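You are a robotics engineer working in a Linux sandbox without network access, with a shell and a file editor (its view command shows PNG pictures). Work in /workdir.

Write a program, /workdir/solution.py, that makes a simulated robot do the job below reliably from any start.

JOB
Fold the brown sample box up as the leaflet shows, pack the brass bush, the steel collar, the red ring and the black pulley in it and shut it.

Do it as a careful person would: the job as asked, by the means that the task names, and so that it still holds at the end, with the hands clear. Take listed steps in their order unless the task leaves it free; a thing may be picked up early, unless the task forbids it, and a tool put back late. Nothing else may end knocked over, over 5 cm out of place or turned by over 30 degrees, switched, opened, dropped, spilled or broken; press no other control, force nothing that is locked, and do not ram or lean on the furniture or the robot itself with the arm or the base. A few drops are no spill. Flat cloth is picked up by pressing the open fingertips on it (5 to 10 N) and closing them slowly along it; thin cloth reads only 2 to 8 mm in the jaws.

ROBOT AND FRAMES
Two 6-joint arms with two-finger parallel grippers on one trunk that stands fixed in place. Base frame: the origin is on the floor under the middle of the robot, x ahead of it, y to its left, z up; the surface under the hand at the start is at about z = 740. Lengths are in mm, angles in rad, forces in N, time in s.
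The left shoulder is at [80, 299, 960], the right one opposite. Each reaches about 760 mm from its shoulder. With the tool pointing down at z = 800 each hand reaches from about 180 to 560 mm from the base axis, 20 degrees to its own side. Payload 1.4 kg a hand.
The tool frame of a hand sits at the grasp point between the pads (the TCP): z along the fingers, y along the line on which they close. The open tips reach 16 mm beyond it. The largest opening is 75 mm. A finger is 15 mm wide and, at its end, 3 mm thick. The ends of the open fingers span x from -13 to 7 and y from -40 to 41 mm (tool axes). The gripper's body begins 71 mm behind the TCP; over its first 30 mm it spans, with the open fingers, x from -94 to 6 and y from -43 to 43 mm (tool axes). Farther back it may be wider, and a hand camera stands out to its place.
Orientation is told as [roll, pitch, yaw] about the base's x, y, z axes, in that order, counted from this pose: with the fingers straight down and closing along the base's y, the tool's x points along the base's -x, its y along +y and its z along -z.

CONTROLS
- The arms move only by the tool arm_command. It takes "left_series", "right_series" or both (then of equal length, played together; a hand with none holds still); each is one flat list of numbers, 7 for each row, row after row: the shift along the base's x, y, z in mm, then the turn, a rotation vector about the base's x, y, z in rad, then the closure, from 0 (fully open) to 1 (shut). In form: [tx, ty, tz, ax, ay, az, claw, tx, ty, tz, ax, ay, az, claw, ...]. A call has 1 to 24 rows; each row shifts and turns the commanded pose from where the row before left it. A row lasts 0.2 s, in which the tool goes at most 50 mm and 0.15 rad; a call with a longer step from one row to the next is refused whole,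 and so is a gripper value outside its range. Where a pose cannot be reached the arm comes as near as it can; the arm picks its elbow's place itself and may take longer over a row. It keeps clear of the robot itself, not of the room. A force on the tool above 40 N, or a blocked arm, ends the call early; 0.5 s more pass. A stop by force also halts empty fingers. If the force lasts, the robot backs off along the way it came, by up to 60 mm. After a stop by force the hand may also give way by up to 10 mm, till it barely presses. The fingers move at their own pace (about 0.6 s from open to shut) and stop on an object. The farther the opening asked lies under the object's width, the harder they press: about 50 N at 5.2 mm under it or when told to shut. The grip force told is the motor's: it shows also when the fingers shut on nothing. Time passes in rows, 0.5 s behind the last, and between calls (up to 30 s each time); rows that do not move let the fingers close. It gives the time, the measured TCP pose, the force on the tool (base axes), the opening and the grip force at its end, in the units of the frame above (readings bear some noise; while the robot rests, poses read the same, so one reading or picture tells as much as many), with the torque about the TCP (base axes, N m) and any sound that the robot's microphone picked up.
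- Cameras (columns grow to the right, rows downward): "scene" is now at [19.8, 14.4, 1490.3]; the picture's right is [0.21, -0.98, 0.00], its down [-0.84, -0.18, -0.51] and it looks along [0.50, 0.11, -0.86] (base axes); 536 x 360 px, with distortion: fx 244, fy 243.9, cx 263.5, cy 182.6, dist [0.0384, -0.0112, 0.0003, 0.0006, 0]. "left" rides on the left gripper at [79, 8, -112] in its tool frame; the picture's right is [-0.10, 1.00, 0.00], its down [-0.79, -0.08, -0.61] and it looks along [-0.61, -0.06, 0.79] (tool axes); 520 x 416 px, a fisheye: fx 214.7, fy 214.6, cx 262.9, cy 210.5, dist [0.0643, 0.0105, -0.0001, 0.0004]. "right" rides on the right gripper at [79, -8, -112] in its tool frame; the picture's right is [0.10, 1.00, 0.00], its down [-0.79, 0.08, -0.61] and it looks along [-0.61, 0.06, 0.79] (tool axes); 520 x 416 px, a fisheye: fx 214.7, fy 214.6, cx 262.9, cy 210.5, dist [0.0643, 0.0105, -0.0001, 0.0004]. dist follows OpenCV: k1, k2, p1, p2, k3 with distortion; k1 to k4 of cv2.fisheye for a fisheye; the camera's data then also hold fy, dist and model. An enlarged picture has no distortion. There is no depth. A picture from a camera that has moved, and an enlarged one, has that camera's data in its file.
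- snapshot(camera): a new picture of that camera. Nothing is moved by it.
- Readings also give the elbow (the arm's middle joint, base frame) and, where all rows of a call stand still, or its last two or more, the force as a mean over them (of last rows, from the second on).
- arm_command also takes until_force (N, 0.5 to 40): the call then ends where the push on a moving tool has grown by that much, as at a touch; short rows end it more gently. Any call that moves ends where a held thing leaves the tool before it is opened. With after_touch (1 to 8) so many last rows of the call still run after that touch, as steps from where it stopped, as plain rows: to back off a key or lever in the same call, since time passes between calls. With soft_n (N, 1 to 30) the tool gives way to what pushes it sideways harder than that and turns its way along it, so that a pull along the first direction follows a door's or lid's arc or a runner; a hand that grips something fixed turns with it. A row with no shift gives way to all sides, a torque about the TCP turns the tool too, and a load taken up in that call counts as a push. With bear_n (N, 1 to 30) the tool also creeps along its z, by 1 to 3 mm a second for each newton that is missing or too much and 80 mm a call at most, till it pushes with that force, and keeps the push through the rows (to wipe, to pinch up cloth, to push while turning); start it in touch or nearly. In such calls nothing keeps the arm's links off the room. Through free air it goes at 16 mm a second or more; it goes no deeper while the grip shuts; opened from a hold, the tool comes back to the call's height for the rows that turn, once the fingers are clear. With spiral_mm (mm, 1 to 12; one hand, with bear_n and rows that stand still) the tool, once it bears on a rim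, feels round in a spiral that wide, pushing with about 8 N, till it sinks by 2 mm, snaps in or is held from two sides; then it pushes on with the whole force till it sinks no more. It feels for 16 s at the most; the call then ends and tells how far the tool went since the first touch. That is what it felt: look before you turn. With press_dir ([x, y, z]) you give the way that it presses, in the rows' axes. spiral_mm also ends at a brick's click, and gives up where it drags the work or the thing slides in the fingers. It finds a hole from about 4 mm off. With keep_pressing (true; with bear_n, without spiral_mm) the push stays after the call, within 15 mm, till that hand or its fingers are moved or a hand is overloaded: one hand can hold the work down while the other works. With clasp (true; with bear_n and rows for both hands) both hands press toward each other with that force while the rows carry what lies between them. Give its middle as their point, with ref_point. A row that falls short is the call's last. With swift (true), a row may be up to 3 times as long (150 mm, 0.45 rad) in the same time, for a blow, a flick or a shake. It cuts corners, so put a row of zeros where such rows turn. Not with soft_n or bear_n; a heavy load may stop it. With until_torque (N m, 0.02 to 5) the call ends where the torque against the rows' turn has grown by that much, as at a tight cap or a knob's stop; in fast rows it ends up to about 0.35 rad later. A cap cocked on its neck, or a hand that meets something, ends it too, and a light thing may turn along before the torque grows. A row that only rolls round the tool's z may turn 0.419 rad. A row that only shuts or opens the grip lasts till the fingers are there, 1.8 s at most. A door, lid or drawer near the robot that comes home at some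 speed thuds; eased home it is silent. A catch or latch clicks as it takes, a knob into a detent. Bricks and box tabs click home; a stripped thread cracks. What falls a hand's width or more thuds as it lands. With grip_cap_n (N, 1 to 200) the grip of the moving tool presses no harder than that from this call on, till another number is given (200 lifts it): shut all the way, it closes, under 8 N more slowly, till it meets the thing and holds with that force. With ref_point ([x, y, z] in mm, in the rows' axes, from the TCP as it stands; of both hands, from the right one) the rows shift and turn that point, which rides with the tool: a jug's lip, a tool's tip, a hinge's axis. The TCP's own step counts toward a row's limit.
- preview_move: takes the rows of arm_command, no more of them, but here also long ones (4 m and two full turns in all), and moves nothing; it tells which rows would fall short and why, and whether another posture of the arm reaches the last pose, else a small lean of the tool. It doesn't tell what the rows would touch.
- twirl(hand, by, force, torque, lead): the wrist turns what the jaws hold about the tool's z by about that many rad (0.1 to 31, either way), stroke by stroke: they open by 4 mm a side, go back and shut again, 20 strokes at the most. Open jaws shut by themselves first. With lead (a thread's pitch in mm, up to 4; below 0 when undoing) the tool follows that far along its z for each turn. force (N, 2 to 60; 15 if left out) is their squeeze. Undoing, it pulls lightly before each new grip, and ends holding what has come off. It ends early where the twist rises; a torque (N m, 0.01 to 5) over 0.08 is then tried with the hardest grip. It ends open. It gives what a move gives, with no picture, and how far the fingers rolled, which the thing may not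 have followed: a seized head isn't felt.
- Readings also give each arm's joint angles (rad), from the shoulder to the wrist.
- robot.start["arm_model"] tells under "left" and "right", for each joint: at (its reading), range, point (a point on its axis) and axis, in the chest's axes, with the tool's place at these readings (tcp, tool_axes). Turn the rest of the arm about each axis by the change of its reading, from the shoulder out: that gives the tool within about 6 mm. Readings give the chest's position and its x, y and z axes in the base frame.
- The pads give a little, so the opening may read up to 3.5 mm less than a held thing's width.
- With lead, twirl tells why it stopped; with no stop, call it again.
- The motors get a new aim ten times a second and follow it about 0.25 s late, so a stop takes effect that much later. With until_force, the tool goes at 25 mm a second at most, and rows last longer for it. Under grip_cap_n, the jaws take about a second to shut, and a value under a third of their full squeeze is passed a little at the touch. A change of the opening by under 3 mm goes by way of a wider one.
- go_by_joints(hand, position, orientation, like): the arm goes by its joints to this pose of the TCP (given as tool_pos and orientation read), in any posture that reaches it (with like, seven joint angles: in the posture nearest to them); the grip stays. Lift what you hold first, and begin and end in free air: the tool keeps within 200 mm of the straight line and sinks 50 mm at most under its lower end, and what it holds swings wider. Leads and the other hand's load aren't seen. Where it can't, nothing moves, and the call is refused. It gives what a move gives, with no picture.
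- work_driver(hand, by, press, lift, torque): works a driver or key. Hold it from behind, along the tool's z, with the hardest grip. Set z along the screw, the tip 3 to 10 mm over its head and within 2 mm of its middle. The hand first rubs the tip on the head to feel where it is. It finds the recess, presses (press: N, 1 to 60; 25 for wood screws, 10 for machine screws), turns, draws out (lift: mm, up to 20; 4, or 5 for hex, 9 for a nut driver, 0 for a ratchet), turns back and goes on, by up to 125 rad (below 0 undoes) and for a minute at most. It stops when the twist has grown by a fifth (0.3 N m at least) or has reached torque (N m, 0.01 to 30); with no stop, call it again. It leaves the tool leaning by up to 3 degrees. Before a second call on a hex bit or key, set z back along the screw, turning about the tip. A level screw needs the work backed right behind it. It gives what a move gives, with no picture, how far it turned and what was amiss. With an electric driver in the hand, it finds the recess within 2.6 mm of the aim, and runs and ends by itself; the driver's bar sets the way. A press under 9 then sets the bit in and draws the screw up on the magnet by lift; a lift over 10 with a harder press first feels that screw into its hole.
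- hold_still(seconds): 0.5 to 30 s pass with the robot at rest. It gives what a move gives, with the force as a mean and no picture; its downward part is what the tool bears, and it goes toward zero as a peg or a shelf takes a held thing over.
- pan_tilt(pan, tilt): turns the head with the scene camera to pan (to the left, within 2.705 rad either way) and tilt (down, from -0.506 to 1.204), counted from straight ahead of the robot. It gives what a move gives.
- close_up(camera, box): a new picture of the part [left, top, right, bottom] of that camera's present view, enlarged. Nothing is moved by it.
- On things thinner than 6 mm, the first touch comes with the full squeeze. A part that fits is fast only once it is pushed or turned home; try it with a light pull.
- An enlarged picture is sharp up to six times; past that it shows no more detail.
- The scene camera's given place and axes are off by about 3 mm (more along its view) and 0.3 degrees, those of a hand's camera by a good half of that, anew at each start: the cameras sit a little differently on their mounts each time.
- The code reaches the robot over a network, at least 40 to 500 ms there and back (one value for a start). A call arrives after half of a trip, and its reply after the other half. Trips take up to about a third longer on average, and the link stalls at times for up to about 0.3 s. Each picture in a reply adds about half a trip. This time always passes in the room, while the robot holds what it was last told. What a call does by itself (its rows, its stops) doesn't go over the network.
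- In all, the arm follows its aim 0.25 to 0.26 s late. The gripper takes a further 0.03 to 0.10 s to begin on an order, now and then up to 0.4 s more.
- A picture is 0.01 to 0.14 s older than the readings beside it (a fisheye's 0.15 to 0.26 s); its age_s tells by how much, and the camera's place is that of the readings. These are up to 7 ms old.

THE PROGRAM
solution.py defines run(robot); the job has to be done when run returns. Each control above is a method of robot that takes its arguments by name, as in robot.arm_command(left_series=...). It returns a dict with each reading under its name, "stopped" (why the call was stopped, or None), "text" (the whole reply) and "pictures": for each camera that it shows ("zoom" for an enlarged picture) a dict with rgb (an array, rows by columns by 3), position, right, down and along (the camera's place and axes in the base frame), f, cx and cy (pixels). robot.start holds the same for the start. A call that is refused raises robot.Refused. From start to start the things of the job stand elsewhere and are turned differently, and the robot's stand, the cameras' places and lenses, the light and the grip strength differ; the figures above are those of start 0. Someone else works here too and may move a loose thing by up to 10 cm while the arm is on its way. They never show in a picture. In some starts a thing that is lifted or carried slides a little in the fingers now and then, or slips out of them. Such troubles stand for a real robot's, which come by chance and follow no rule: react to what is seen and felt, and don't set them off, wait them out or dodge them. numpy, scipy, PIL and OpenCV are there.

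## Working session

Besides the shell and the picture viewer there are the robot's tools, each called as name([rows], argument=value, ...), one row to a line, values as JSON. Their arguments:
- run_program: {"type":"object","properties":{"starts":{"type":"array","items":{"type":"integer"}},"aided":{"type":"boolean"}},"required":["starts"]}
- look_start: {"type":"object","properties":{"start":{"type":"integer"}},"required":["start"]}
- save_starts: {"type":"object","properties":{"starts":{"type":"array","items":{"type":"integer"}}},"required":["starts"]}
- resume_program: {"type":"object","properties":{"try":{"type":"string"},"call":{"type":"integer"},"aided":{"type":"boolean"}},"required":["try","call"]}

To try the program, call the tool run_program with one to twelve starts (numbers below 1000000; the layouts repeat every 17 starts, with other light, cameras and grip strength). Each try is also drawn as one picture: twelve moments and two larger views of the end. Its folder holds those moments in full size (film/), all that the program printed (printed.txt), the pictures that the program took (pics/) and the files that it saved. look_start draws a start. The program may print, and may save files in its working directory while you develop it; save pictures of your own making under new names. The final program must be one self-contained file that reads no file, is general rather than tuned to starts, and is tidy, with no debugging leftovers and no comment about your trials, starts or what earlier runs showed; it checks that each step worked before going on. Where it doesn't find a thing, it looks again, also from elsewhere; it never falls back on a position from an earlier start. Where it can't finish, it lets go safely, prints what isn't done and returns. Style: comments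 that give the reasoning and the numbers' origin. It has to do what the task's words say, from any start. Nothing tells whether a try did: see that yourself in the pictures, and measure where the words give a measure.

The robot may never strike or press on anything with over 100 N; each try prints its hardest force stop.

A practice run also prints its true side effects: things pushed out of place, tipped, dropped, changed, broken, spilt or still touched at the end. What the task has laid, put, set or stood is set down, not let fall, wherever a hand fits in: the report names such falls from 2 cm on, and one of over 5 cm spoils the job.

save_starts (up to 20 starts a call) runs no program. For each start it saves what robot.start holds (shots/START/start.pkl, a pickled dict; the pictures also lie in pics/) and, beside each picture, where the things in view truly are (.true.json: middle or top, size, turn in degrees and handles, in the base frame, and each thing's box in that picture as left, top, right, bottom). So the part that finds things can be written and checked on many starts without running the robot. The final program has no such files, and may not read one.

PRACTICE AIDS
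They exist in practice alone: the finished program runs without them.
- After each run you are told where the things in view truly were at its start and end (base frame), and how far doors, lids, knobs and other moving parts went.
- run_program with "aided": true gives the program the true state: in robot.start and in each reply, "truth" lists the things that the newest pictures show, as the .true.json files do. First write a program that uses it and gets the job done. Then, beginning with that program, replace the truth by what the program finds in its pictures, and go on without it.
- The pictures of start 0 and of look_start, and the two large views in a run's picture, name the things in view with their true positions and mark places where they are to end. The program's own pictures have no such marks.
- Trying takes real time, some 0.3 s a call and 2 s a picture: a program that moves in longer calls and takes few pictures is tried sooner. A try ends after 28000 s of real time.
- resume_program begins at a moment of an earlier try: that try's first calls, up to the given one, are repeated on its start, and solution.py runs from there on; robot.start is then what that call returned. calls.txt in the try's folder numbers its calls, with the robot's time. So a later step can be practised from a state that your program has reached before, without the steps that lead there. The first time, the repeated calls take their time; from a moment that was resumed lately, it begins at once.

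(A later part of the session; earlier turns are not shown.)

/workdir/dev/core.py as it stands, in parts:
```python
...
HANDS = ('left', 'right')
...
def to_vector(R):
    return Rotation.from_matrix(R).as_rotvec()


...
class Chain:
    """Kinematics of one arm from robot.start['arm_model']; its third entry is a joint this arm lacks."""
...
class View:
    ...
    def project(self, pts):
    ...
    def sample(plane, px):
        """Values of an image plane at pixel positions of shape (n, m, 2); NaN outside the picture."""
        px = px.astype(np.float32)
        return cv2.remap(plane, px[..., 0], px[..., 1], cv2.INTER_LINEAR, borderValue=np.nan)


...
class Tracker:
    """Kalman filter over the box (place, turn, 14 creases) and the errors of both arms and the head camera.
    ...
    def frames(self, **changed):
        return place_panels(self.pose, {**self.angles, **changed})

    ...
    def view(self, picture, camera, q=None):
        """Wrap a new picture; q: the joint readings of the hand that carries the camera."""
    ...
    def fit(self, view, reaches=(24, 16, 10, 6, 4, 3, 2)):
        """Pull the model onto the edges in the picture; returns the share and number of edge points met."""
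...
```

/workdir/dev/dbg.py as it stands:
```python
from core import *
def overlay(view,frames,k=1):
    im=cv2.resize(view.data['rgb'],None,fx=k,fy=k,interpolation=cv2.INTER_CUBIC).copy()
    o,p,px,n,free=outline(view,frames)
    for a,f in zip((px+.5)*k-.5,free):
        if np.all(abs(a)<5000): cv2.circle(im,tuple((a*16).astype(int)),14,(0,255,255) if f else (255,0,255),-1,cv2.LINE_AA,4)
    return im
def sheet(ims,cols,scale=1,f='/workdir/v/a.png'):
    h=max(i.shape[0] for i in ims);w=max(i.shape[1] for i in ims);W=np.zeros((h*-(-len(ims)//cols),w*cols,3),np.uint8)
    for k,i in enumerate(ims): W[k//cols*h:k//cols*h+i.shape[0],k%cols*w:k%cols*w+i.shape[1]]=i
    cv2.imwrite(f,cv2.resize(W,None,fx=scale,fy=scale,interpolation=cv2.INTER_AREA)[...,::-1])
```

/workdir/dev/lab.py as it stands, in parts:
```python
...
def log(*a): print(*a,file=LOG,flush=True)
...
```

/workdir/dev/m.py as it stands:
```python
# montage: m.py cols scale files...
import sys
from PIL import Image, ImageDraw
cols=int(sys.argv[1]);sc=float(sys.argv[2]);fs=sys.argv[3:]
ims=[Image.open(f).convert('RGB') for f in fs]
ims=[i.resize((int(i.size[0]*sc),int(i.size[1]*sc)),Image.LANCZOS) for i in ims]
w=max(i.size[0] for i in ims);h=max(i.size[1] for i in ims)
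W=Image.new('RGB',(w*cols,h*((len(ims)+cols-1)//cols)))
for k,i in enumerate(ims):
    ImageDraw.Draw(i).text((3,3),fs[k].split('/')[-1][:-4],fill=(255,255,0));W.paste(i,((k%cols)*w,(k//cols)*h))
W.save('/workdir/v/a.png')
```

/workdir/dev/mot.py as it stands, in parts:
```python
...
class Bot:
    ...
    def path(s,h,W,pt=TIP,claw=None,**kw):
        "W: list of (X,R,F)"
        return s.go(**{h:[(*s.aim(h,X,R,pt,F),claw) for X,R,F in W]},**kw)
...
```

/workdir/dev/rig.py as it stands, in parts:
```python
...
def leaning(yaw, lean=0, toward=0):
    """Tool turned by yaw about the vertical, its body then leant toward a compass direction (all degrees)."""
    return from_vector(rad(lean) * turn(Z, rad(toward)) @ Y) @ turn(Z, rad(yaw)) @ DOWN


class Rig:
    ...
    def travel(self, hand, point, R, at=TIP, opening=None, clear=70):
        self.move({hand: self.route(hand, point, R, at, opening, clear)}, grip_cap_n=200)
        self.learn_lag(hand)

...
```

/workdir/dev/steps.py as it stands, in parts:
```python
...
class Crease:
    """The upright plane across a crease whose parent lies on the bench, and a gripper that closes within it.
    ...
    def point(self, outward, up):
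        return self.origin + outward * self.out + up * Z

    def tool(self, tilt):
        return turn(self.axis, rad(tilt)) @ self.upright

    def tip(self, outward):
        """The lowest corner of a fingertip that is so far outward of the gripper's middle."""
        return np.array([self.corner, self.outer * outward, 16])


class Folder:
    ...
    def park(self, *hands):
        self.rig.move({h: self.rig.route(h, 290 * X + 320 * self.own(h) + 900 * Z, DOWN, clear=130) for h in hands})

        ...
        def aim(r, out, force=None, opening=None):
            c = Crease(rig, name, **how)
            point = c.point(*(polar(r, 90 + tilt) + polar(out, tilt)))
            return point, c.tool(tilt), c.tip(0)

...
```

run_program(starts=[0,9,14,11], aided=true)

```text
start 0: the program ran to its end; ended at 70 s after 35 calls; force stops 0; side effects: none; picture: runs/028_start0/film.png
truly, at the start (base frame, mm): brown sample box middle [463.0, 143.0, 741.0], turned 170.0 degrees; brass bush middle [308.0, 502.0, 750.0], turned 49.0 degrees; brown sample box inside top [463.0, 141.0, 743.0], turned 170.0 degrees; steel collar middle [524.0, -161.0, 748.0], turned 71.0 degrees; red ring middle [423.0, -233.0, 749.0], turned 56.0 degrees; black pulley middle [324.0, 431.0, 749.0], turned 2.0 degrees; brown sample box right lid wing middle [325.0, -35.0, 741.0], turned to 0.0 degrees (shut 90.0, open 0.0); brown sample box right front ear middle [367.0, 264.0, 741.0], turned to -0.0 degrees (shut 90.0, open 0.0); brown sample box right back ear middle [332.0, 64.0, 741.0], turned to 0.0 degrees (shut 90.0, open 0.0); brown sample box right side middle [349.0, 163.0, 741.0], turned to 0.0 degrees (shut 90.0, open 0.0); brown sample box lid middle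 [429.0, -50.0, 741.0], turned to 0.0 degrees (shut 90.0, open 0.0); brown sample box lid flap middle [413.0, -140.0, 741.0], turned to 0.0 degrees (shut 90.0, open 0.0); brown sample box wall top middle [485.0, 269.0, 741.0], turned to -0.0 degrees (shut 90.0, open 0.0); brown sample box front wall middle [480.0, 242.0, 741.0], turned to -0.0 degrees (shut 90.0, open 0.0); brown sample box inner wall middle [490.0, 296.0, 741.0], turned to 0.0 degrees (shut 90.0, open 0.0); brown sample box back wall middle [446.0, 44.0, 741.0], turned to -0.0 degrees (shut 90.0, open 0.0)
truly, at the end (base frame, mm): brown sample box middle [362.0, 113.0, 742.0], turned 179.0 degrees; brass bush middle [308.0, 502.0, 750.0], turned 49.0 degrees; brown sample box inside top [362.0, 112.0, 743.0], turned 179.0 degrees; steel collar middle [524.0, -161.0, 748.0], turned 71.0 degrees; red ring middle [423.0, -233.0, 749.0], turned 56.0 degrees; black pulley middle [324.0, 431.0, 749.0], turned 2.0 degrees; brown sample box left side middle [474.0, 111.0, 754.0], turned to 31.2 degrees (shut 90.0, open 0.0); brown sample box left front ear middle [476.0, 214.0, 754.0], turned to 0.3 degrees (shut 90.0, open 0.0); brown sample box left back ear middle [472.0, 11.0, 754.0], turned to 0.0 degrees (shut 90.0, open 0.0); brown sample box front wall middle [364.0, 214.0, 742.0], turned to 0.3 degrees (shut 90.0, open 0.0); brown sample box wall top middle [364.0, 242.0, 742.0], turned to -0.3 degrees (shut 90.0, open 0.0); brown sample box back wall middle [360.0, 13.0, 742.0], turned to -0.0 degrees (shut 90.0, open 0.0); brown sample box inner wall middle [365.0, 268.0, 742.0], turned to 0.3 degrees (shut 90.0, open 0.0); brown sample box left lid wing middle [463.0, -88.0, 742.0], turned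 to 0.3 degrees (shut 90.0, open 0.0); brown sample box lid flap middle [356.0, -174.0, 742.0], turned to 0.1 degrees (shut 90.0, open 0.0); brown sample box right side middle [246.0, 116.0, 742.0], turned to 0.0 degrees (shut 90.0, open 0.0)
truly, parts that move: brown sample box right lid wing turns from 90 (shut) to 0 (open) degrees: 0 at the start, 0 to 0.2 on the way, 0.2 at the end; brown sample box right front ear turns from 90 (shut) to 0 (open) degrees: -0 at the start, -0 to 0.2 on the way, 0.2 at the end; brown sample box right back ear turns from 90 (shut) to 0 (open) degrees: 0 at the start, 0 to 0 on the way, 0 at the end; brown sample box right side turns from 90 (shut) to 0 (open) degrees: 0 at the start, 0 to 0 on the way, 0 at the end; brown sample box lid turns from 90 (shut) to 0 (open) degrees: 0 at the start, 0 to 0 on the way, 0 at the end; brown sample box lid flap turns from 90 (shut) to 0 (open) degrees: 0 at the start, 0 to 0.1 on the way, 0.1 at the end; brown sample box wall top turns from 90 (shut) to 0 (open) degrees: -0 at the start, -0.3 to -0 on the way, -0.3 at the end; brown sample box front wall turns from 90 (shut) to 0 (open) degrees: -0 at the start, -0 to 0.3 on the way, 0.3 at the end

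start 9: the program ran to its end; ended at 99 s after 58 calls; force stops 0; side effects: none; picture: runs/028_start9/film.png
truly, at the start (base frame, mm): brown sample box middle [445.0, 135.0, 741.0], turned 178.0 degrees; brass bush middle [498.0, 405.0, 750.0], turned -80.0 degrees; brown sample box inside top [445.0, 133.0, 743.0], turned 178.0 degrees; steel collar middle [605.0, -277.0, 748.0], turned -62.0 degrees; red ring middle [363.0, -305.0, 749.0], turned 108.0 degrees; black pulley middle [575.0, 349.0, 749.0], turned -104.0 degrees; brown sample box right lid wing middle [334.0, -62.0, 741.0], turned to 0.0 degrees (shut 90.0, open 0.0); brown sample box right back ear middle [327.0, 38.0, 741.0], turned to 0.0 degrees (shut 90.0, open 0.0); brown sample box lid middle [440.0, -61.0, 741.0], turned to 0.0 degrees (shut 90.0, open 0.0); brown sample box lid flap middle [437.0, -152.0, 741.0], turned to 0.0 degrees (shut 90.0, open 0.0); brown sample box back wall middle [442.0, 34.0, 741.0], turned to -0.0 degrees (shut 90.0, open 0.0); brown sample box right side middle [329.0, 138.0, 741.0], turned to 0.0 degrees (shut 90.0, open 0.0); brown sample box left lid wing middle [545.0, -67.0, 741.0], turned to 0.0 degrees (shut 90.0, open 0.0); brown sample box left back ear middle [558.0, 31.0, 741.0], turned to 0.0 degrees (shut 90.0, open 0.0); brown sample box inner wall middle [449.0, 290.0, 741.0], turned to 0.0 degrees (shut 90.0, open 0.0); brown sample box right front ear middle [332.0, 240.0, 741.0], turned to -0.0 degrees (shut 90.0, open 0.0)
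truly, at the end (base frame, mm): brown sample box middle [313.0, 106.0, 742.0], turned -172.0 degrees; brass bush middle [498.0, 405.0, 750.0], turned -80.0 degrees; brown sample box inside top [314.0, 104.0, 743.0], turned -172.0 degrees; steel collar middle [605.0, -277.0, 748.0], turned -62.0 degrees; red ring middle [363.0, -305.0, 749.0], turned 108.0 degrees; black pulley middle [575.0, 349.0, 749.0], turned -104.0 degrees; brown sample box left side middle [428.0, 123.0, 741.0], turned to -0.0 degrees (shut 90.0, open 0.0); brown sample box left front ear middle [413.0, 224.0, 742.0], turned to 1.2 degrees (shut 90.0, open 0.0); brown sample box left back ear middle [442.0, 24.0, 742.0], turned to 0.4 degrees (shut 90.0, open 0.0); brown sample box front wall middle [299.0, 206.0, 742.0], turned to 0.1 degrees (shut 90.0, open 0.0); brown sample box wall top middle [295.0, 233.0, 742.0], turned to -0.0 degrees (shut 90.0, open 0.0); brown sample box inner wall middle [291.0, 259.0, 742.0], turned to 0.0 degrees (shut 90.0, open 0.0); brown sample box back wall middle [328.0, 6.0, 742.0], turned to -0.0 degrees (shut 90.0, open 0.0); brown sample box lid flap middle [355.0, -178.0, 742.0], turned to 0.1 degrees (shut 90.0, open 0.0); brown sample box left lid wing middle [447.0, -76.0, 742.0], turned to 0.3 degrees (shut 90.0, open 0.0); brown sample box right side middle [199.0, 89.0, 742.0], turned to 0.0 degrees (shut 90.0, open 0.0)
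truly, parts that move: brown sample box right lid wing turns from 90 (shut) to 0 (open) degrees: 0 at the start, 0 to 0.2 on the way, 0.2 at the end; brown sample box right back ear turns from 90 (shut) to 0 (open) degrees: 0 at the start, 0 to 0.2 on the way, 0.2 at the end; brown sample box lid turns from 90 (shut) to 0 (open) degrees: 0 at the start, 0 to 0.1 on the way, 0 at the end; brown sample box lid flap turns from 90 (shut) to 0 (open) degrees: 0 at the start, 0 to 0.1 on the way, 0.1 at the end; brown sample box back wall turns from 90 (shut) to 0 (open) degrees: -0 at the start, -0.1 to 0.1 on the way, -0 at the end; brown sample box right side turns from 90 (shut) to 0 (open) degrees: 0 at the start, 0 to 0 on the way, 0 at the end; brown sample box left lid wing turns from 90 (shut) to 0 (open) degrees: 0 at the start, 0 to 0.3 on the way, 0.3 at the end; brown sample box left back ear turns from 90 (shut) to 0 (open) degrees: 0 at the start, 0 to 0.4 on the way, 0.4 at the end

start 14: the program ran to its end; ended at 65 s after 34 calls; force stops 0; side effects: none; picture: runs/028_start14/film.png
truly, at the start (base frame, mm): brown sample box middle [423.0, 72.0, 741.0], turned -178.0 degrees; brass bush middle [537.0, 364.0, 750.0], turned 80.0 degrees; brown sample box inside top [423.0, 71.0, 743.0], turned -178.0 degrees; steel collar middle [529.0, -229.0, 748.0], turned -144.0 degrees; red ring middle [476.0, -354.0, 749.0], turned 84.0 degrees; black pulley middle [382.0, 372.0, 749.0], turned -6.0 degrees; brown sample box right lid wing middle [326.0, -131.0, 741.0], turned to 0.0 degrees (shut 90.0, open 0.0); brown sample box right back ear middle [311.0, -32.0, 741.0], turned to 0.0 degrees (shut 90.0, open 0.0); brown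 sample box inner wall middle [416.0, 227.0, 741.0], turned to 0.0 degrees (shut 90.0, open 0.0); brown sample box wall top middle [418.0, 200.0, 741.0], turned to -0.0 degrees (shut 90.0, open 0.0); brown sample box front wall middle [419.0, 173.0, 741.0], turned to -0.0 degrees (shut 90.0, open 0.0); brown sample box right front ear middle [303.0, 170.0, 741.0], turned to -0.0 degrees (shut 90.0, open 0.0); brown sample box lid middle [431.0, -124.0, 741.0], turned to 0.0 degrees (shut 90.0, open 0.0); brown sample box back wall middle [427.0, -28.0, 741.0], turned to -0.0 degrees (shut 90.0, open 0.0); brown sample box right side middle [307.0, 68.0, 741.0], turned to 0.0 degrees (shut 90.0, open 0.0); brown sample box lid flap middle [434.0, -215.0, 741.0], turned to 0.0 degrees (shut 90.0, open 0.0)
truly, at the end (base frame, mm): brown sample box middle [353.0, 107.0, 741.0], turned -178.0 degrees; brass bush middle [537.0, 364.0, 750.0], turned 80.0 degrees; brown sample box inside top [353.0, 105.0, 743.0], turned -178.0 degrees; steel collar middle [529.0, -229.0, 748.0], turned -144.0 degrees; red ring middle [476.0, -354.0, 749.0], turned 84.0 degrees; black pulley middle [382.0, 372.0, 749.0], turned -6.0 degrees; brown sample box left side middle [466.0, 111.0, 754.0], turned to 31.3 degrees (shut 90.0, open 0.0); brown sample box left front ear middle [462.0, 213.0, 754.0], turned to 0.1 degrees (shut 90.0, open 0.0); brown sample box left back ear middle [468.0, 10.0, 754.0], turned to 0.0 degrees (shut 90.0, open 0.0); brown sample box front wall middle [350.0, 208.0, 742.0], turned to 0.2 degrees (shut 90.0, open 0.0); brown sample box wall top middle [350.0, 235.0, 742.0], turned to -0.1 degrees (shut 90.0, open 0.0); brown sample box back wall middle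 [356.0, 6.0, 742.0], turned to 0.0 degrees (shut 90.0, open 0.0); brown sample box inner wall middle [349.0, 262.0, 742.0], turned to 0.1 degrees (shut 90.0, open 0.0); box leaflet middle [683.0, 68.0, 873.0], turned -93.0 degrees; brown sample box lid flap middle [362.0, -180.0, 742.0], turned to 0.1 degrees (shut 90.0, open 0.0); brown sample box left lid wing middle [465.0, -89.0, 742.0], turned to 0.2 degrees (shut 90.0, open 0.0)
truly, parts that move: brown sample box right lid wing turns from 90 (shut) to 0 (open) degrees: 0 at the start, 0 to 0.1 on the way, 0.1 at the end; brown sample box right back ear turns from 90 (shut) to 0 (open) degrees: 0 at the start, 0 to 0 on the way, 0 at the end; brown sample box inner wall turns from 90 (shut) to 0 (open) degrees: 0 at the start, 0 to 0.2 on the way, 0.1 at the end; brown sample box wall top turns from 90 (shut) to 0 (open) degrees: -0 at the start, -0.1 to -0 on the way, -0.1 at the end; brown sample box front wall turns from 90 (shut) to 0 (open) degrees: -0 at the start, -0 to 0.2 on the way, 0.2 at the end; brown sample box right front ear turns from 90 (shut) to 0 (open) degrees: -0 at the start, -0 to 0.1 on the way, 0.1 at the end; brown sample box lid turns from 90 (shut) to 0 (open) degrees: 0 at the start, 0 to 0.1 on the way, 0.1 at the end; brown sample box back wall turns from 90 (shut) to 0 (open) degrees: -0 at the start, -0.1 to 0.1 on the way, 0 at the end

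start 11: the program ran to its end; ended at 114 s after 53 calls; force stops 0; side effects: sample box is still touched; picture: runs/028_start11/film.png
truly, at the start (base frame, mm): brown sample box middle [439.0, -64.0, 741.0], turned 21.0 degrees; brass bush middle [475.0, 361.0, 750.0], turned -2.0 degrees; brown sample box inside top [438.0, -62.0, 743.0], turned 21.0 degrees; steel collar middle [533.0, -351.0, 748.0], turned -146.0 degrees; red ring middle [325.0, -337.0, 749.0], turned 52.0 degrees; black pulley middle [552.0, 215.0, 749.0], turned -129.0 degrees; brown sample box left side middle [331.0, -105.0, 741.0], turned to 0.0 degrees (shut 90.0, open 0.0); brown sample box left front ear middle [367.0, -201.0, 741.0], turned to -0.0 degrees (shut 90.0, open 0.0); brown sample box left back ear middle [296.0, -11.0, 741.0], turned to 0.0 degrees (shut 90.0, open 0.0); brown sample box front wall middle [474.0, -158.0, 741.0], turned to -0.0 degrees (shut 90.0, open 0.0); brown sample box wall top middle [484.0, -184.0, 741.0], turned to -0.0 degrees (shut 90.0, open 0.0); brown sample box inner wall middle [493.0, -209.0, 741.0], turned to 0.0 degrees (shut 90.0, open 0.0); brown sample box back wall middle [404.0, 30.0, 741.0], turned to -0.0 degrees (shut 90.0, open 0.0); brown sample box left lid wing middle [270.0, 86.0, 741.0], turned to 0.0 degrees (shut 90.0, open 0.0); brown sample box lid flap middle [338.0, 205.0, 741.0], turned to 0.0 degrees (shut 90.0, open 0.0); brown sample box right side middle [547.0, -23.0, 741.0], turned to 0.0 degrees (shut 90.0, open 0.0)
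truly, at the end (base frame, mm): brown sample box middle [353.0, -102.0, 741.0], turned 0.0 degrees; brass bush middle [475.0, 361.0, 750.0], turned -2.0 degrees; brown sample box inside top [353.0, -100.0, 743.0], turned 0.0 degrees; steel collar middle [533.0, -351.0, 748.0], turned -146.0 degrees; red ring middle [325.0, -337.0, 749.0], turned 52.0 degrees; black pulley middle [552.0, 215.0, 749.0], turned -129.0 degrees; brown sample box left side middle [237.0, -101.0, 742.0], turned to 0.4 degrees (shut 90.0, open 0.0); brown sample box left front ear middle [237.0, -204.0, 742.0], turned to 0.2 degrees (shut 90.0, open 0.0); brown sample box left back ear middle [238.0, -1.0, 742.0], turned to 0.0 degrees (shut 90.0, open 0.0); brown sample box front wall middle [352.0, -203.0, 742.0], turned to 0.1 degrees (shut 90.0, open 0.0); brown sample box wall top middle [352.0, -230.0, 742.0], turned to -0.2 degrees (shut 90.0, open 0.0); brown sample box back wall middle [353.0, -1.0, 741.0], turned to 0.0 degrees (shut 90.0, open 0.0); brown sample box inner wall middle [352.0, -257.0, 742.0], turned to 0.3 degrees (shut 90.0, open 0.0); brown sample box right side middle [449.0, -103.0, 765.0], turned to 78.4 degrees (shut 90.0, open 0.0); brown sample box lid flap middle [354.0, 185.0, 742.0], turned to 0.1 degrees (shut 90.0, open 0.0); brown sample box right front ear middle [449.0, -205.0, 765.0], turned to -1.1 degrees (shut 90.0, open 0.0)
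truly, parts that move: brown sample box left side turns from 90 (shut) to 0 (open) degrees: 0 at the start, 0 to 0.4 on the way, 0.4 at the end; brown sample box left front ear turns from 90 (shut) to 0 (open) degrees: -0 at the start, -0 to 0.2 on the way, 0.2 at the end; brown sample box left back ear turns from 90 (shut) to 0 (open) degrees: 0 at the start, 0 to 0 on the way, 0 at the end; brown sample box front wall turns from 90 (shut) to 0 (open) degrees: -0 at the start, -0 to 0.2 on the way, 0.1 at the end; brown sample box wall top turns from 90 (shut) to 0 (open) degrees: -0 at the start, -0.3 to -0 on the way, -0.2 at the end; brown sample box inner wall turns from 90 (shut) to 0 (open) degrees: 0 at the start, 0 to 0.4 on the way, 0.3 at the end; brown sample box back wall turns from 90 (shut) to 0 (open) degrees: -0 at the start, -0 to 0.1 on the way, 0 at the end; brown sample box left lid wing turns from 90 (shut) to 0 (open) degrees: 0 at the start, 0 to 0.2 on the way, 0.2 at the end
```

```bash
cd /workdir; cat > dev/lg.sh <<'EOF'
#!/bin/bash
# lg.sh run [grep-pattern] [width]
for d in /workdir/runs/$1*; do echo "#### $d"; grep -E "${2:-.}" $d/log.txt | sed 's/  look //; s/ z[0-2] tilt0//' | cut -c1-${3:-200}; done
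EOF
bash dev/lg.sh 028_start0; bash dev/lg.sh 028 '==|>|END|Trouble|Error'
```

```text
#### /workdir/runs/028_start0
edge 216.0 #0 t0 box 462,148,170 (true 463,143,170) 
left 0.97 196 #2 t8 box 457,147,171 (true 463,143,170) 
right 0.99 200 #3 t8 box 456,146,171 (true 463,143,170) 
left 0.93 137 #7 t16 box 344,111,177 (true 357,111,177) 
left 0.94 146 #9 t18 box 348,113,179 (true 360,113,179) 
== dragged #11 t23 box 348,113,179 (true 361,114,178) 
left 0.97 85 #13 t27 box 345,113,179 (true 361,114,178) 
    17 shut side- w63.6 g11 F [ 0.8 -0.1 17.2] M [1.  6.1 0.6] 
    18 tilted side- w50.2 g0 F [-0.6 -1.  20.6] M [0.7 5.8 0.1] s-=6.6
    19 held side- w13.9 g0 F [-3.4 -0.7 19.6] M [0.2 1.5 0.6] s-=6.6
left 0.91 120 #23 t47 box 347,111,179 (true 362,113,179) s-=7(7)
left 0.97 89 #25 t49 box 346,111,179 (true 362,113,179) s-=7(7)
    29 shut side- w46.0 g6 F [-0.9 -0.3  9.2] M [ 0.5  2.1 -0.1] s-=6.9
    30 tilted side- w43.6 g11 F [-0.6 -0.1 12.6] M [-0.4  2.9  0.6] s-=59.5
    31 held side- w43.6 g11 F [-1.6 -0.9 12.6] M [-0.2  2.9  0.5] s-=59.6
left 0.97 114 #35 t70 box 347,111,180 (true 362,113,179) s-=31(31)
  File "/workdir/dev/steps.py", line 198, in overfold
    r = self.take_hold(hand, name, how, tilt)
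  File "/workdir/dev/steps.py", line 182, in take_hold
    rig.travel(hand, *aim(width + 12, outer - opening / 2), opening)
  File "/workdir/dev/rig.py", line 135, in travel
    self.move({hand: self.route(hand, point, R, at, opening, clear)}, grip_cap_n=200)
  File "/workdir/dev/rig.py", line 122, in route
    goal = self.aim(hand, point, R, at, opening=opening)
  File "/workdir/dev/rig.py", line 72, in aim
    raise Trouble(f'the {hand} hand does not reach {np.round(point)}')
rig.Trouble: the left hand does not reach [476. 135. 791.]
END #35 t70 box 347,111,180 (true 362,113,179) s-=31(31)
#### /workdir/runs/028_start0
== dragged #11 t23 box 348,113,179 (true 361,114,178) 
    raise Trouble(f'the {hand} hand does not reach {np.round(point)}')
rig.Trouble: the left hand does not reach [476. 135. 791.]
END #35 t70 box 347,111,180 (true 362,113,179) s-=31(31)
#### /workdir/runs/028_start11
== dragged #11 t26 box 347,-108,1 (true 351,-108,1) 
== side #47 t103 box 350,-104,360 (true 353,-102,0) s+=79(78)
   > 53 right hand out of reach, approached as far as the arm can: row 2 (row 2: the arm would meet the robot's body; short by 8.0 mm and 0.035 rad)
    for k in (j.far,j.near): j.stand_up(j.lead,'side'+k,25);log('== side',g.state())
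    raise Trouble(reply['stopped'] or 'a pose was out of reach')
rig.Trouble: a pose was out of reach
END #53 t113 box 350,-103,359 (true 353,-102,0) s+=79(78)
#### /workdir/runs/028_start14
== dragged #9 t19 box 340,110,181 (true 353,108,181) 
    raise Trouble(f'the {hand} hand does not reach {np.round(point)}')
rig.Trouble: the left hand does not reach [469. 138. 790.]
END #34 t65 box 340,109,182 (true 353,107,182) s-=31(31)
#### /workdir/runs/028_start9
== dragged #13 t25 box 337,118,184 (true 349,120,183) 
    for k in (j.far,j.near): j.stand_up(j.lead,'side'+k,25);log('== side',g.state())
    raise Trouble(f'the {name} is not between the fingers')
rig.Trouble: the side- is not between the fingers
END #58 t99 box 351,118,186 (true 313,106,188) s-=41(-0)
```

```bash
cd /workdir; bash dev/lg.sh 028_start9 | head -32; bash dev/lg.sh 028_start11 | sed -n '6,40p'; bash dev/lg.sh 028_start14 'side'; sed -n '12,36p' runs/028_start0/calls.txt | tr '\n' ';'; python3 dev/m.py 4 .75 $(ls runs/028_start9/ov*.png | tail -n +4 | head -8)
```

```text
#### /workdir/runs/028_start9
edge 252.0 #0 t0 box 444,134,178 (true 445,135,178) 
left 0.99 186 #2 t8 box 449,134,178 (true 445,135,178) 
right 0.99 203 #3 t8 box 448,134,178 (true 445,135,178) 
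left 0.85 73 #7 t14 box 339,114,182 (true 353,114,181) 
left 0.66 96 #9 t17 box 388,116,176 (true 374,116,180) 
left 0.93 76 #11 t20 box 337,118,184 (true 349,118,183) 
== dragged #13 t25 box 337,118,184 (true 349,120,183) 
left 0.53 50 #15 t28 box 346,118,183 (true 349,120,183) 
    20 shut side- w62.9 g6 F [-1.1 -0.3 15. ] M [0.4 4.3 0.2] 
    21 tilted side- w24.5 g0 F [-1.1 -1.7 18.6] M [-0.8  1.8  0.1] 
    22 held side- w0.0 g2 F [-2.2 -1.2 16.9] M [-0.9 -0.3 -0.3] 
left 0.86 56 #26 t48 box 350,121,184 (true 348,120,184) s-=2(0)
left 0.80 61 #28 t50 box 352,121,184 (true 348,120,184) 
    33 shut side- w63.2 g10 F [ 0.4 -0.3 16.5] M [-0.2  5.5 -0.2] 
    34 tilted side- w40.8 g0 F [-0.5 -0.2 20. ] M [-0.4  3.8 -0.6] 
    35 held side- w7.1 g0 F [-1.5 -1.1 21.3] M [-0.4  0.6 -0.3] 
left 0.91 51 #39 t70 box 354,122,184 (true 351,118,185) s-=4(0)
left 0.78 60 #41 t71 box 356,121,184 (true 351,118,185) 
    46 shut side- w0.0 g40 F [-0.8  0.1  7.2] M [ 0.1  0.2 -0.1] 
    47 tilted side- w0.0 g41 F [2.1 0.3 9.8] M [ 0.  -0.9  0. ] 
    48 held side- w0.0 g40 F [ 3.1 -0.3  8.8] M [ 0.7 -0.8  0. ] 
left 0.03 3 #52 t91 box 356,119,184 (true 313,106,188) s-=34(-0)
left 0.43 40 #54 t94 box 351,118,186 (true 313,106,188) s-=41(-0)
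    58 pinched side- w0.0 g44 F [ 1.   0.4 -0.6] M [ 0.2  0.1 -0.1] 
    try: f(g,job)
  File "solution.py", line 8, in run
    for k in (j.far,j.near): j.stand_up(j.lead,'side'+k,25);log('== side',g.state())
  File "/workdir/dev/steps.py", line 221, in stand_up
    self.overfold(hand, name, along)
  File "/workdir/dev/steps.py", line 198, in overfold
    r = self.take_hold(hand, name, how, tilt)
right 0.99 126 #9 t20 box 347,-108,1 (true 351,-109,1) 
== dragged #11 t26 box 347,-108,1 (true 351,-108,1) 
right 0.99 77 #13 t30 box 348,-108,1 (true 351,-108,1) 
    17 shut side+ w65.3 g5 F [-0.7  0.1 18.4] M [-0.2  4.2 -0.9] 
    18 tilted side+ w63.4 g12 F [ 0.3  1.5 23.5] M [-0.1  8.8 -0.4] s+=25.2
    19 held side+ w63.4 g12 F [ 0.6  0.3 23.6] M [ 0.4  8.5 -0.2] s+=25.2
right 0.97 83 #23 t54 box 347,-109,1 (true 349,-107,1) s+=8(9)
right 0.96 78 #25 t56 box 347,-109,1 (true 349,-107,1) s+=8(9)
    29 shut side+ w50.2 g6 F [ 1.4 -0.7 10.6] M [-0.2  3.1 -0.2] s+=8.6
    30 tilted side+ w43.0 g12 F [-1.7  0.2 11.1] M [ 0.1  2.4 -0.4] s+=62.9
    31 held side+ w43.0 g13 F [-0.9  0.3 12.2] M [ 0.1  2.7 -0.2] s+=62.9
right 0.98 82 #35 t80 box 347,-109,1 (true 349,-107,1) s+=34(34)
right 0.99 85 #37 t83 box 347,-109,1 (true 349,-107,1) s+=34(34)
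    41 pinched side+ w3.2 g12 F [ 3.2 -0.3  3.3] M [-0.1  1.9  0.1] s+=66.8
    42 over side+ w2.9 g9 F [-0.3  0.3  4.5] M [0.3 1.  0.5] s+=136.4
right 0.91 90 #47 t103 box 350,-104,360 (true 353,-102,0) s+=79(78)
== side #47 t103 box 350,-104,360 (true 353,-102,0) s+=79(78)
right 0.97 90 #49 t107 box 350,-103,359 (true 353,-102,0) s+=79(78)
   > 53 right hand out of reach, approached as far as the arm can: row 2 (row 2: the arm would meet the robot's body; short by 8.0 mm and 0.035 rad)
  File "solution.py", line 8, in run
    for k in (j.far,j.near): j.stand_up(j.lead,'side'+k,25);log('== side',g.state())
  File "/workdir/dev/steps.py", line 223, in stand_up
    self.roll(hand, name, 16 if rest < 4 else 50, along)
  File "/workdir/dev/steps.py", line 144, in roll
    rig.move({hand: [on_tip(-3, span, 0.8 * press, -150)]}, step=10)
  File "/workdir/dev/rig.py", line 106, in move
    raise Trouble(reply['stopped'] or 'a pose was out of reach')
rig.Trouble: a pose was out of reach
END #53 t113 box 350,-103,359 (true 353,-102,0) s+=79(78)
#### /workdir/runs/028_start14
    16 shut side- w65.5 g10 F [ 1.8 -2.2 15.3] M [1.3 6.1 0.7] 
    17 tilted side- w50.2 g0 F [-0.8  0.9 19.5] M [0.8 4.5 0.2] s-=6.2
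    18 held side- w16.6 g0 F [-1.8  1.   9.9] M [-1.1  1.5 -0.2] s-=6.2
    28 shut side- w41.5 g5 F [ 0.4 -1.3  8.4] M [0.5 2.2 0.4] s-=7.7
    29 tilted side- w38.4 g10 F [-0.6 -0.6 11.2] M [0.  2.7 0.8] s-=60.1
    30 held side- w38.4 g10 F [-0.6 -1.1 12.2] M [0.  2.6 1.1] s-=60.1
12 27.2 s arm_command;13 27.4 s snapshot;14 28.4 s arm_command;15 30.6 s arm_command;16 32.3 s arm_command;17 38.0 s arm_command;18 41.3 s arm_command;19 43.5 s hold_still;20 44.8 s arm_command;21 45.9 s arm_command;22 47.4 s arm_command;23 47.5 s snapshot;24 49.0 s arm_command;25 49.2 s snapshot;26 50.5 s arm_command;27 52.6 s arm_command;28 54.0 s arm_command;29 59.7 s arm_command;30 63.0 s arm_command;31 65.2 s hold_still;32 66.8 s arm_command;33 67.8 s arm_command;34 70.0 s arm_command;35 70.1 s snapshot;
```

View /workdir/v/a.png

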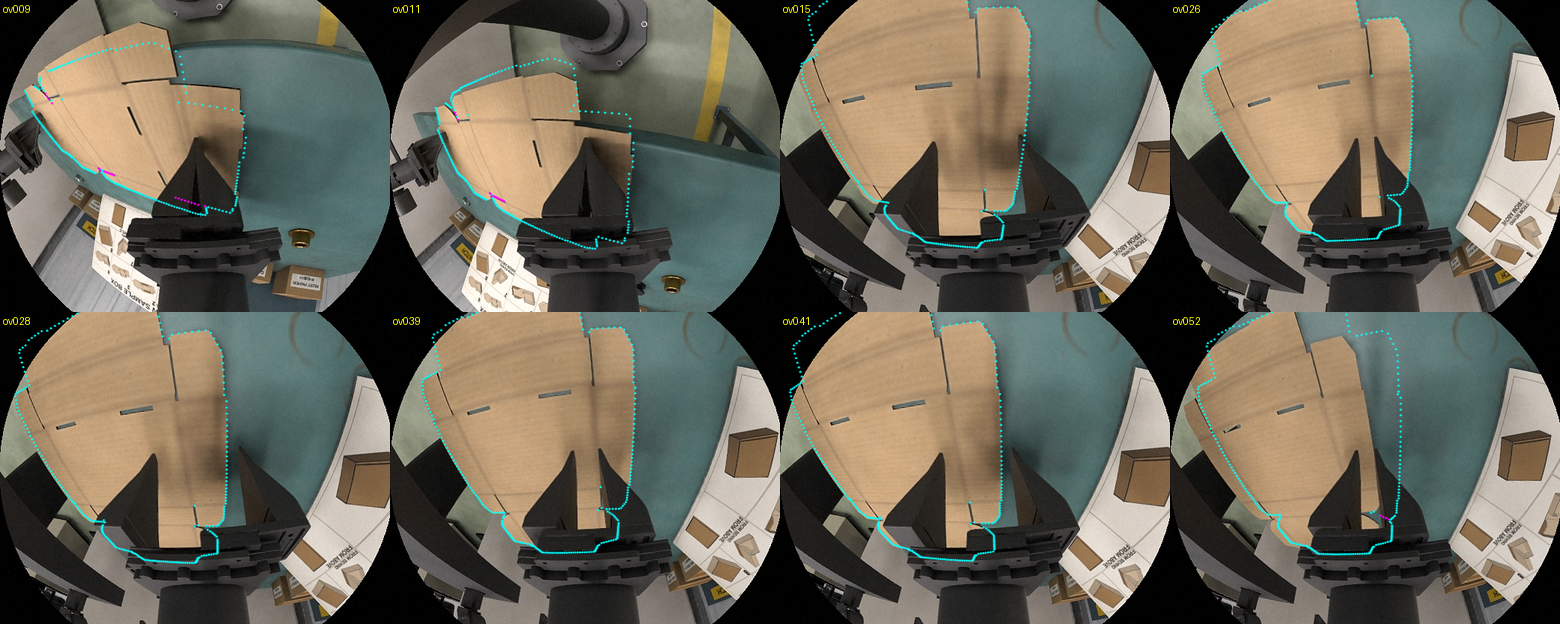

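```bash
cd /workdir
cat > solution.py <<'EOF'
import sys
sys.path.insert(0,'/workdir/dev')
from lab import *
from steps import *
@guarded
def run(g,j):
    h='left'
    g.travel(h,np.array([350,150,800.]),leaning(-90),opening=70);j.park('right')
    def ok(name,xc,yc,pitch,r,z,tilt,F,w):
        g.box.x[:3]=xc,yc,np.pi;c=Crease(g,name,Y,25,pitch)
        try: a=g.aim(h,c.point(r,z),c.tool(tilt),c.tip(-w/2),-F*Z)
        except Trouble: return 'r'
        p,R=g.sent[h];t=g.robot.preview_move(left_series=[float(x) for x in (*(a[0]-p),*to_vector(a[1]@R.T),1-w/75)])['text']
        if not hasattr(g,'shown') and 'body' in t: g.shown=1;log(t[:400])
        return 'B' if 'body' in t else 's' if 'short by' in t else '.'
    for name,tests in (('side+',dict(R1=(-18,1.5,-3,23,70),R2=(-10,1.5,55,18,50),Phov=(30,60,-22,0,45),P=(-15,15,47,5,0))),('side-',dict(R1=(-18,1.5,-3,23,70),R2=(-10,1.5,55,18,50),Phov=(30,60,-18,0,45),P=(-15,15,47,5,0)))):
        for tag,t in tests.items():
            log(name,tag,*['p%d '%p+''.join(ok(name,xc,110,p,*t) for xc in range(315,421,15)) for p in (0,15,30)])
EOF
```

```text
(no output)
```

run_program(starts=[15])

```text
start 15: the program ran to its end; ended at 15 s after 159 calls; force stops 0; side effects: none; picture: runs/029_start15/film.png
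truly, at the start (base frame, mm): brown sample box middle [485.0, 173.0, 741.0], turned -175.0 degrees; brass bush middle [681.0, 447.0, 750.0], turned -39.0 degrees; brown sample box inside top [485.0, 171.0, 743.0], turned -175.0 degrees; steel collar middle [643.0, -302.0, 748.0], turned -54.0 degrees; red ring middle [458.0, -229.0, 749.0], turned -38.0 degrees; black pulley middle [592.0, 480.0, 749.0], turned 89.0 degrees; brown sample box right lid wing middle [399.0, -35.0, 741.0], turned to 0.0 degrees (shut 90.0, open 0.0); brown sample box right front ear middle [361.0, 264.0, 741.0], turned to -0.0 degrees (shut 90.0, open 0.0); brown sample box right back ear middle [379.0, 62.0, 741.0], turned to 0.0 degrees (shut 90.0, open 0.0); brown sample box right side middle [370.0, 162.0, 741.0], turned to 0.0 degrees (shut 90.0, open 0.0); brown sample box lid flap middle [511.0, -113.0, 741.0], turned to 0.0 degrees (shut 90.0, open 0.0); brown sample box lid middle [503.0, -23.0, 741.0], turned to 0.0 degrees (shut 90.0, open 0.0); brown sample box front wall middle [476.0, 273.0, 741.0], turned to -0.0 degrees (shut 90.0, open 0.0); brown sample box wall top middle [473.0, 300.0, 741.0], turned to -0.0 degrees (shut 90.0, open 0.0); brown sample box inner wall middle [471.0, 327.0, 741.0], turned to 0.0 degrees (shut 90.0, open 0.0); brown sample box back wall middle [494.0, 72.0, 741.0], turned to -0.0 degrees (shut 90.0, open 0.0)
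truly, at the end (base frame, mm): brown sample box middle [485.0, 173.0, 741.0], turned -175.0 degrees; brass bush middle [681.0, 447.0, 750.0], turned -39.0 degrees; brown sample box inside top [485.0, 171.0, 743.0], turned -175.0 degrees; steel collar middle [643.0, -302.0, 748.0], turned -54.0 degrees; red ring middle [458.0, -229.0, 749.0], turned -38.0 degrees; black pulley middle [592.0, 480.0, 749.0], turned 89.0 degrees; brown sample box right side middle [370.0, 162.0, 741.0], turned to 0.0 degrees (shut 90.0, open 0.0); brown sample box right back ear middle [379.0, 62.0, 741.0], turned to 0.0 degrees (shut 90.0, open 0.0); brown sample box right front ear middle [361.0, 264.0, 741.0], turned to -0.0 degrees (shut 90.0, open 0.0); brown sample box back wall middle [494.0, 72.0, 741.0], turned to -0.0 degrees (shut 90.0, open 0.0); brown sample box front wall middle [476.0, 273.0, 741.0], turned to -0.0 degrees (shut 90.0, open 0.0); brown sample box right lid wing middle [399.0, -35.0, 741.0], turned to 0.0 degrees (shut 90.0, open 0.0); brown sample box wall top middle [473.0, 300.0, 741.0], turned to -0.0 degrees (shut 90.0, open 0.0); brown sample box inner wall middle [471.0, 327.0, 741.0], turned to 0.0 degrees (shut 90.0, open 0.0); brown sample box lid middle [503.0, -23.0, 741.0], turned to 0.0 degrees (shut 90.0, open 0.0); brown sample box left side middle [600.0, 183.0, 741.0], turned to 0.0 degrees (shut 90.0, open 0.0)
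truly, parts that move: brown sample box right lid wing turns from 90 (shut) to 0 (open) degrees: 0 at the start, 0 to 0 on the way, 0 at the end; brown sample box right front ear turns from 90 (shut) to 0 (open) degrees: -0 at the start, -0 to -0 on the way, -0 at the end; brown sample box right back ear turns from 90 (shut) to 0 (open) degrees: 0 at the start, 0 to 0 on the way, 0 at the end; brown sample box right side turns from 90 (shut) to 0 (open) degrees: 0 at the start, 0 to 0 on the way, 0 at the end; brown sample box lid flap turns from 90 (shut) to 0 (open) degrees: 0 at the start, 0 to 0 on the way, 0 at the end; brown sample box lid turns from 90 (shut) to 0 (open) degrees: 0 at the start, 0 to 0 on the way, 0 at the end; brown sample box front wall turns from 90 (shut) to 0 (open) degrees: -0 at the start, -0 to -0 on the way, -0 at the end; brown sample box wall top turns from 90 (shut) to 0 (open) degrees: -0 at the start, -0 to -0 on the way, -0 at the end
```

```bash
cd /workdir; cat runs/029_start15/log.txt | cut -c1-400; tail -3 runs/029_start15/calls.txt
```

```text
left hand would fall short: row 1 (row 1: the arm would meet the robot's body; short by 55.0 mm and 0.035 rad; no clear posture reaches the last pose from here)
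side+ R1 p0 BBBB.... p15 BBBBB... p30 BBBBBB..
side+ R2 p0 ...rrrrr p15 ....rrrr p30 ......rr
side+ Phov p0 BBBBBB.. p15 BBBBBB.. p30 BBBBBB..
side+ P p0 .....rrr p15 ......rr p30 ........
side- R1 p0 ........ p15 ........ p30 ........
side- R2 p0 ........ p15 ........ p30 ........
side- Phov p0 rrrrrrrr p15 ..rrrrrr p30 ...rrrrr
side- P p0 ........ p15 ........ p30 ........
END #2 t6 box 420,110,180 
157 14.7 s preview_move
158 14.8 s preview_move
159 14.8 s preview_move
```

```bash
cd /workdir
cat > dev/t11.py <<'EOF'
import sys,pickle,glob;sys.path.insert(0,'dev')
from dbg import *
def load(f):
    pic,cam,q,x,P,grey,ta=pickle.load(open(f,'rb'));s=int(f.split('start')[1].split('/')[0])%17
    st=pickle.load(open(f'shots/{s}/start.pkl','rb'));T=Tracker({h:Chain(st['arm_model'][h],np.array(st['chest position'])) for h in HANDS})
    T.x,T.P,T.grey=x.copy(),P.copy(),grey;return T,T.view(pic,cam,q),ta
if __name__=='__main__':
    ims=[]
    for f in ('runs/028_start0/view002.pkl','runs/028_start11/view002.pkl','runs/028_start14/view013.pkl','runs/028_start14/view012.pkl','runs/028_start11/view013.pkl'):
        try: T,v,ta=load(f)
        except FileNotFoundError: continue
        print(T.fit(v));R,t=T.frames()['floor']
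        g=np.mgrid[-95:-55:.25,-100:100:.25].transpose(1,2,0)[...,::-1];p=np.concatenate([g,np.full(g.shape[:2]+(1,),1.5)],2)@R.T+t
        px=v.project(p);im=np.nan_to_num(v.sample(v.rgb,px)).astype(np.uint8).copy();m=(v.sample(v.tint,px)<.08)&(g[...,1]>-78)&(abs(g[...,0])<80)
        for s in (1,-1):
            k=m&(g[...,0]*s>0)
            if k.sum(): print(np.percentile(g[k],[1,99],axis=0).T.ravel().round(1))
        ims.append(im)
    sheet(ims,2,1)
EOF
python3 dev/t11.py
```

```text
(np.float64(0.9658536585365853), 196)
[ 41.6  55.2 -72.5 -71.2]
(np.float64(0.9849246231155779), 191)
[ 35.2  59.5 -72.8 -70. ]
[-67.2 -39.  -72.8 -70.5]
(np.float64(0.9871794871794872), 77)
[ 34.5  67.8 -72.2 -69.2]
[-64.  -33.8 -72.5 -69.5]
```

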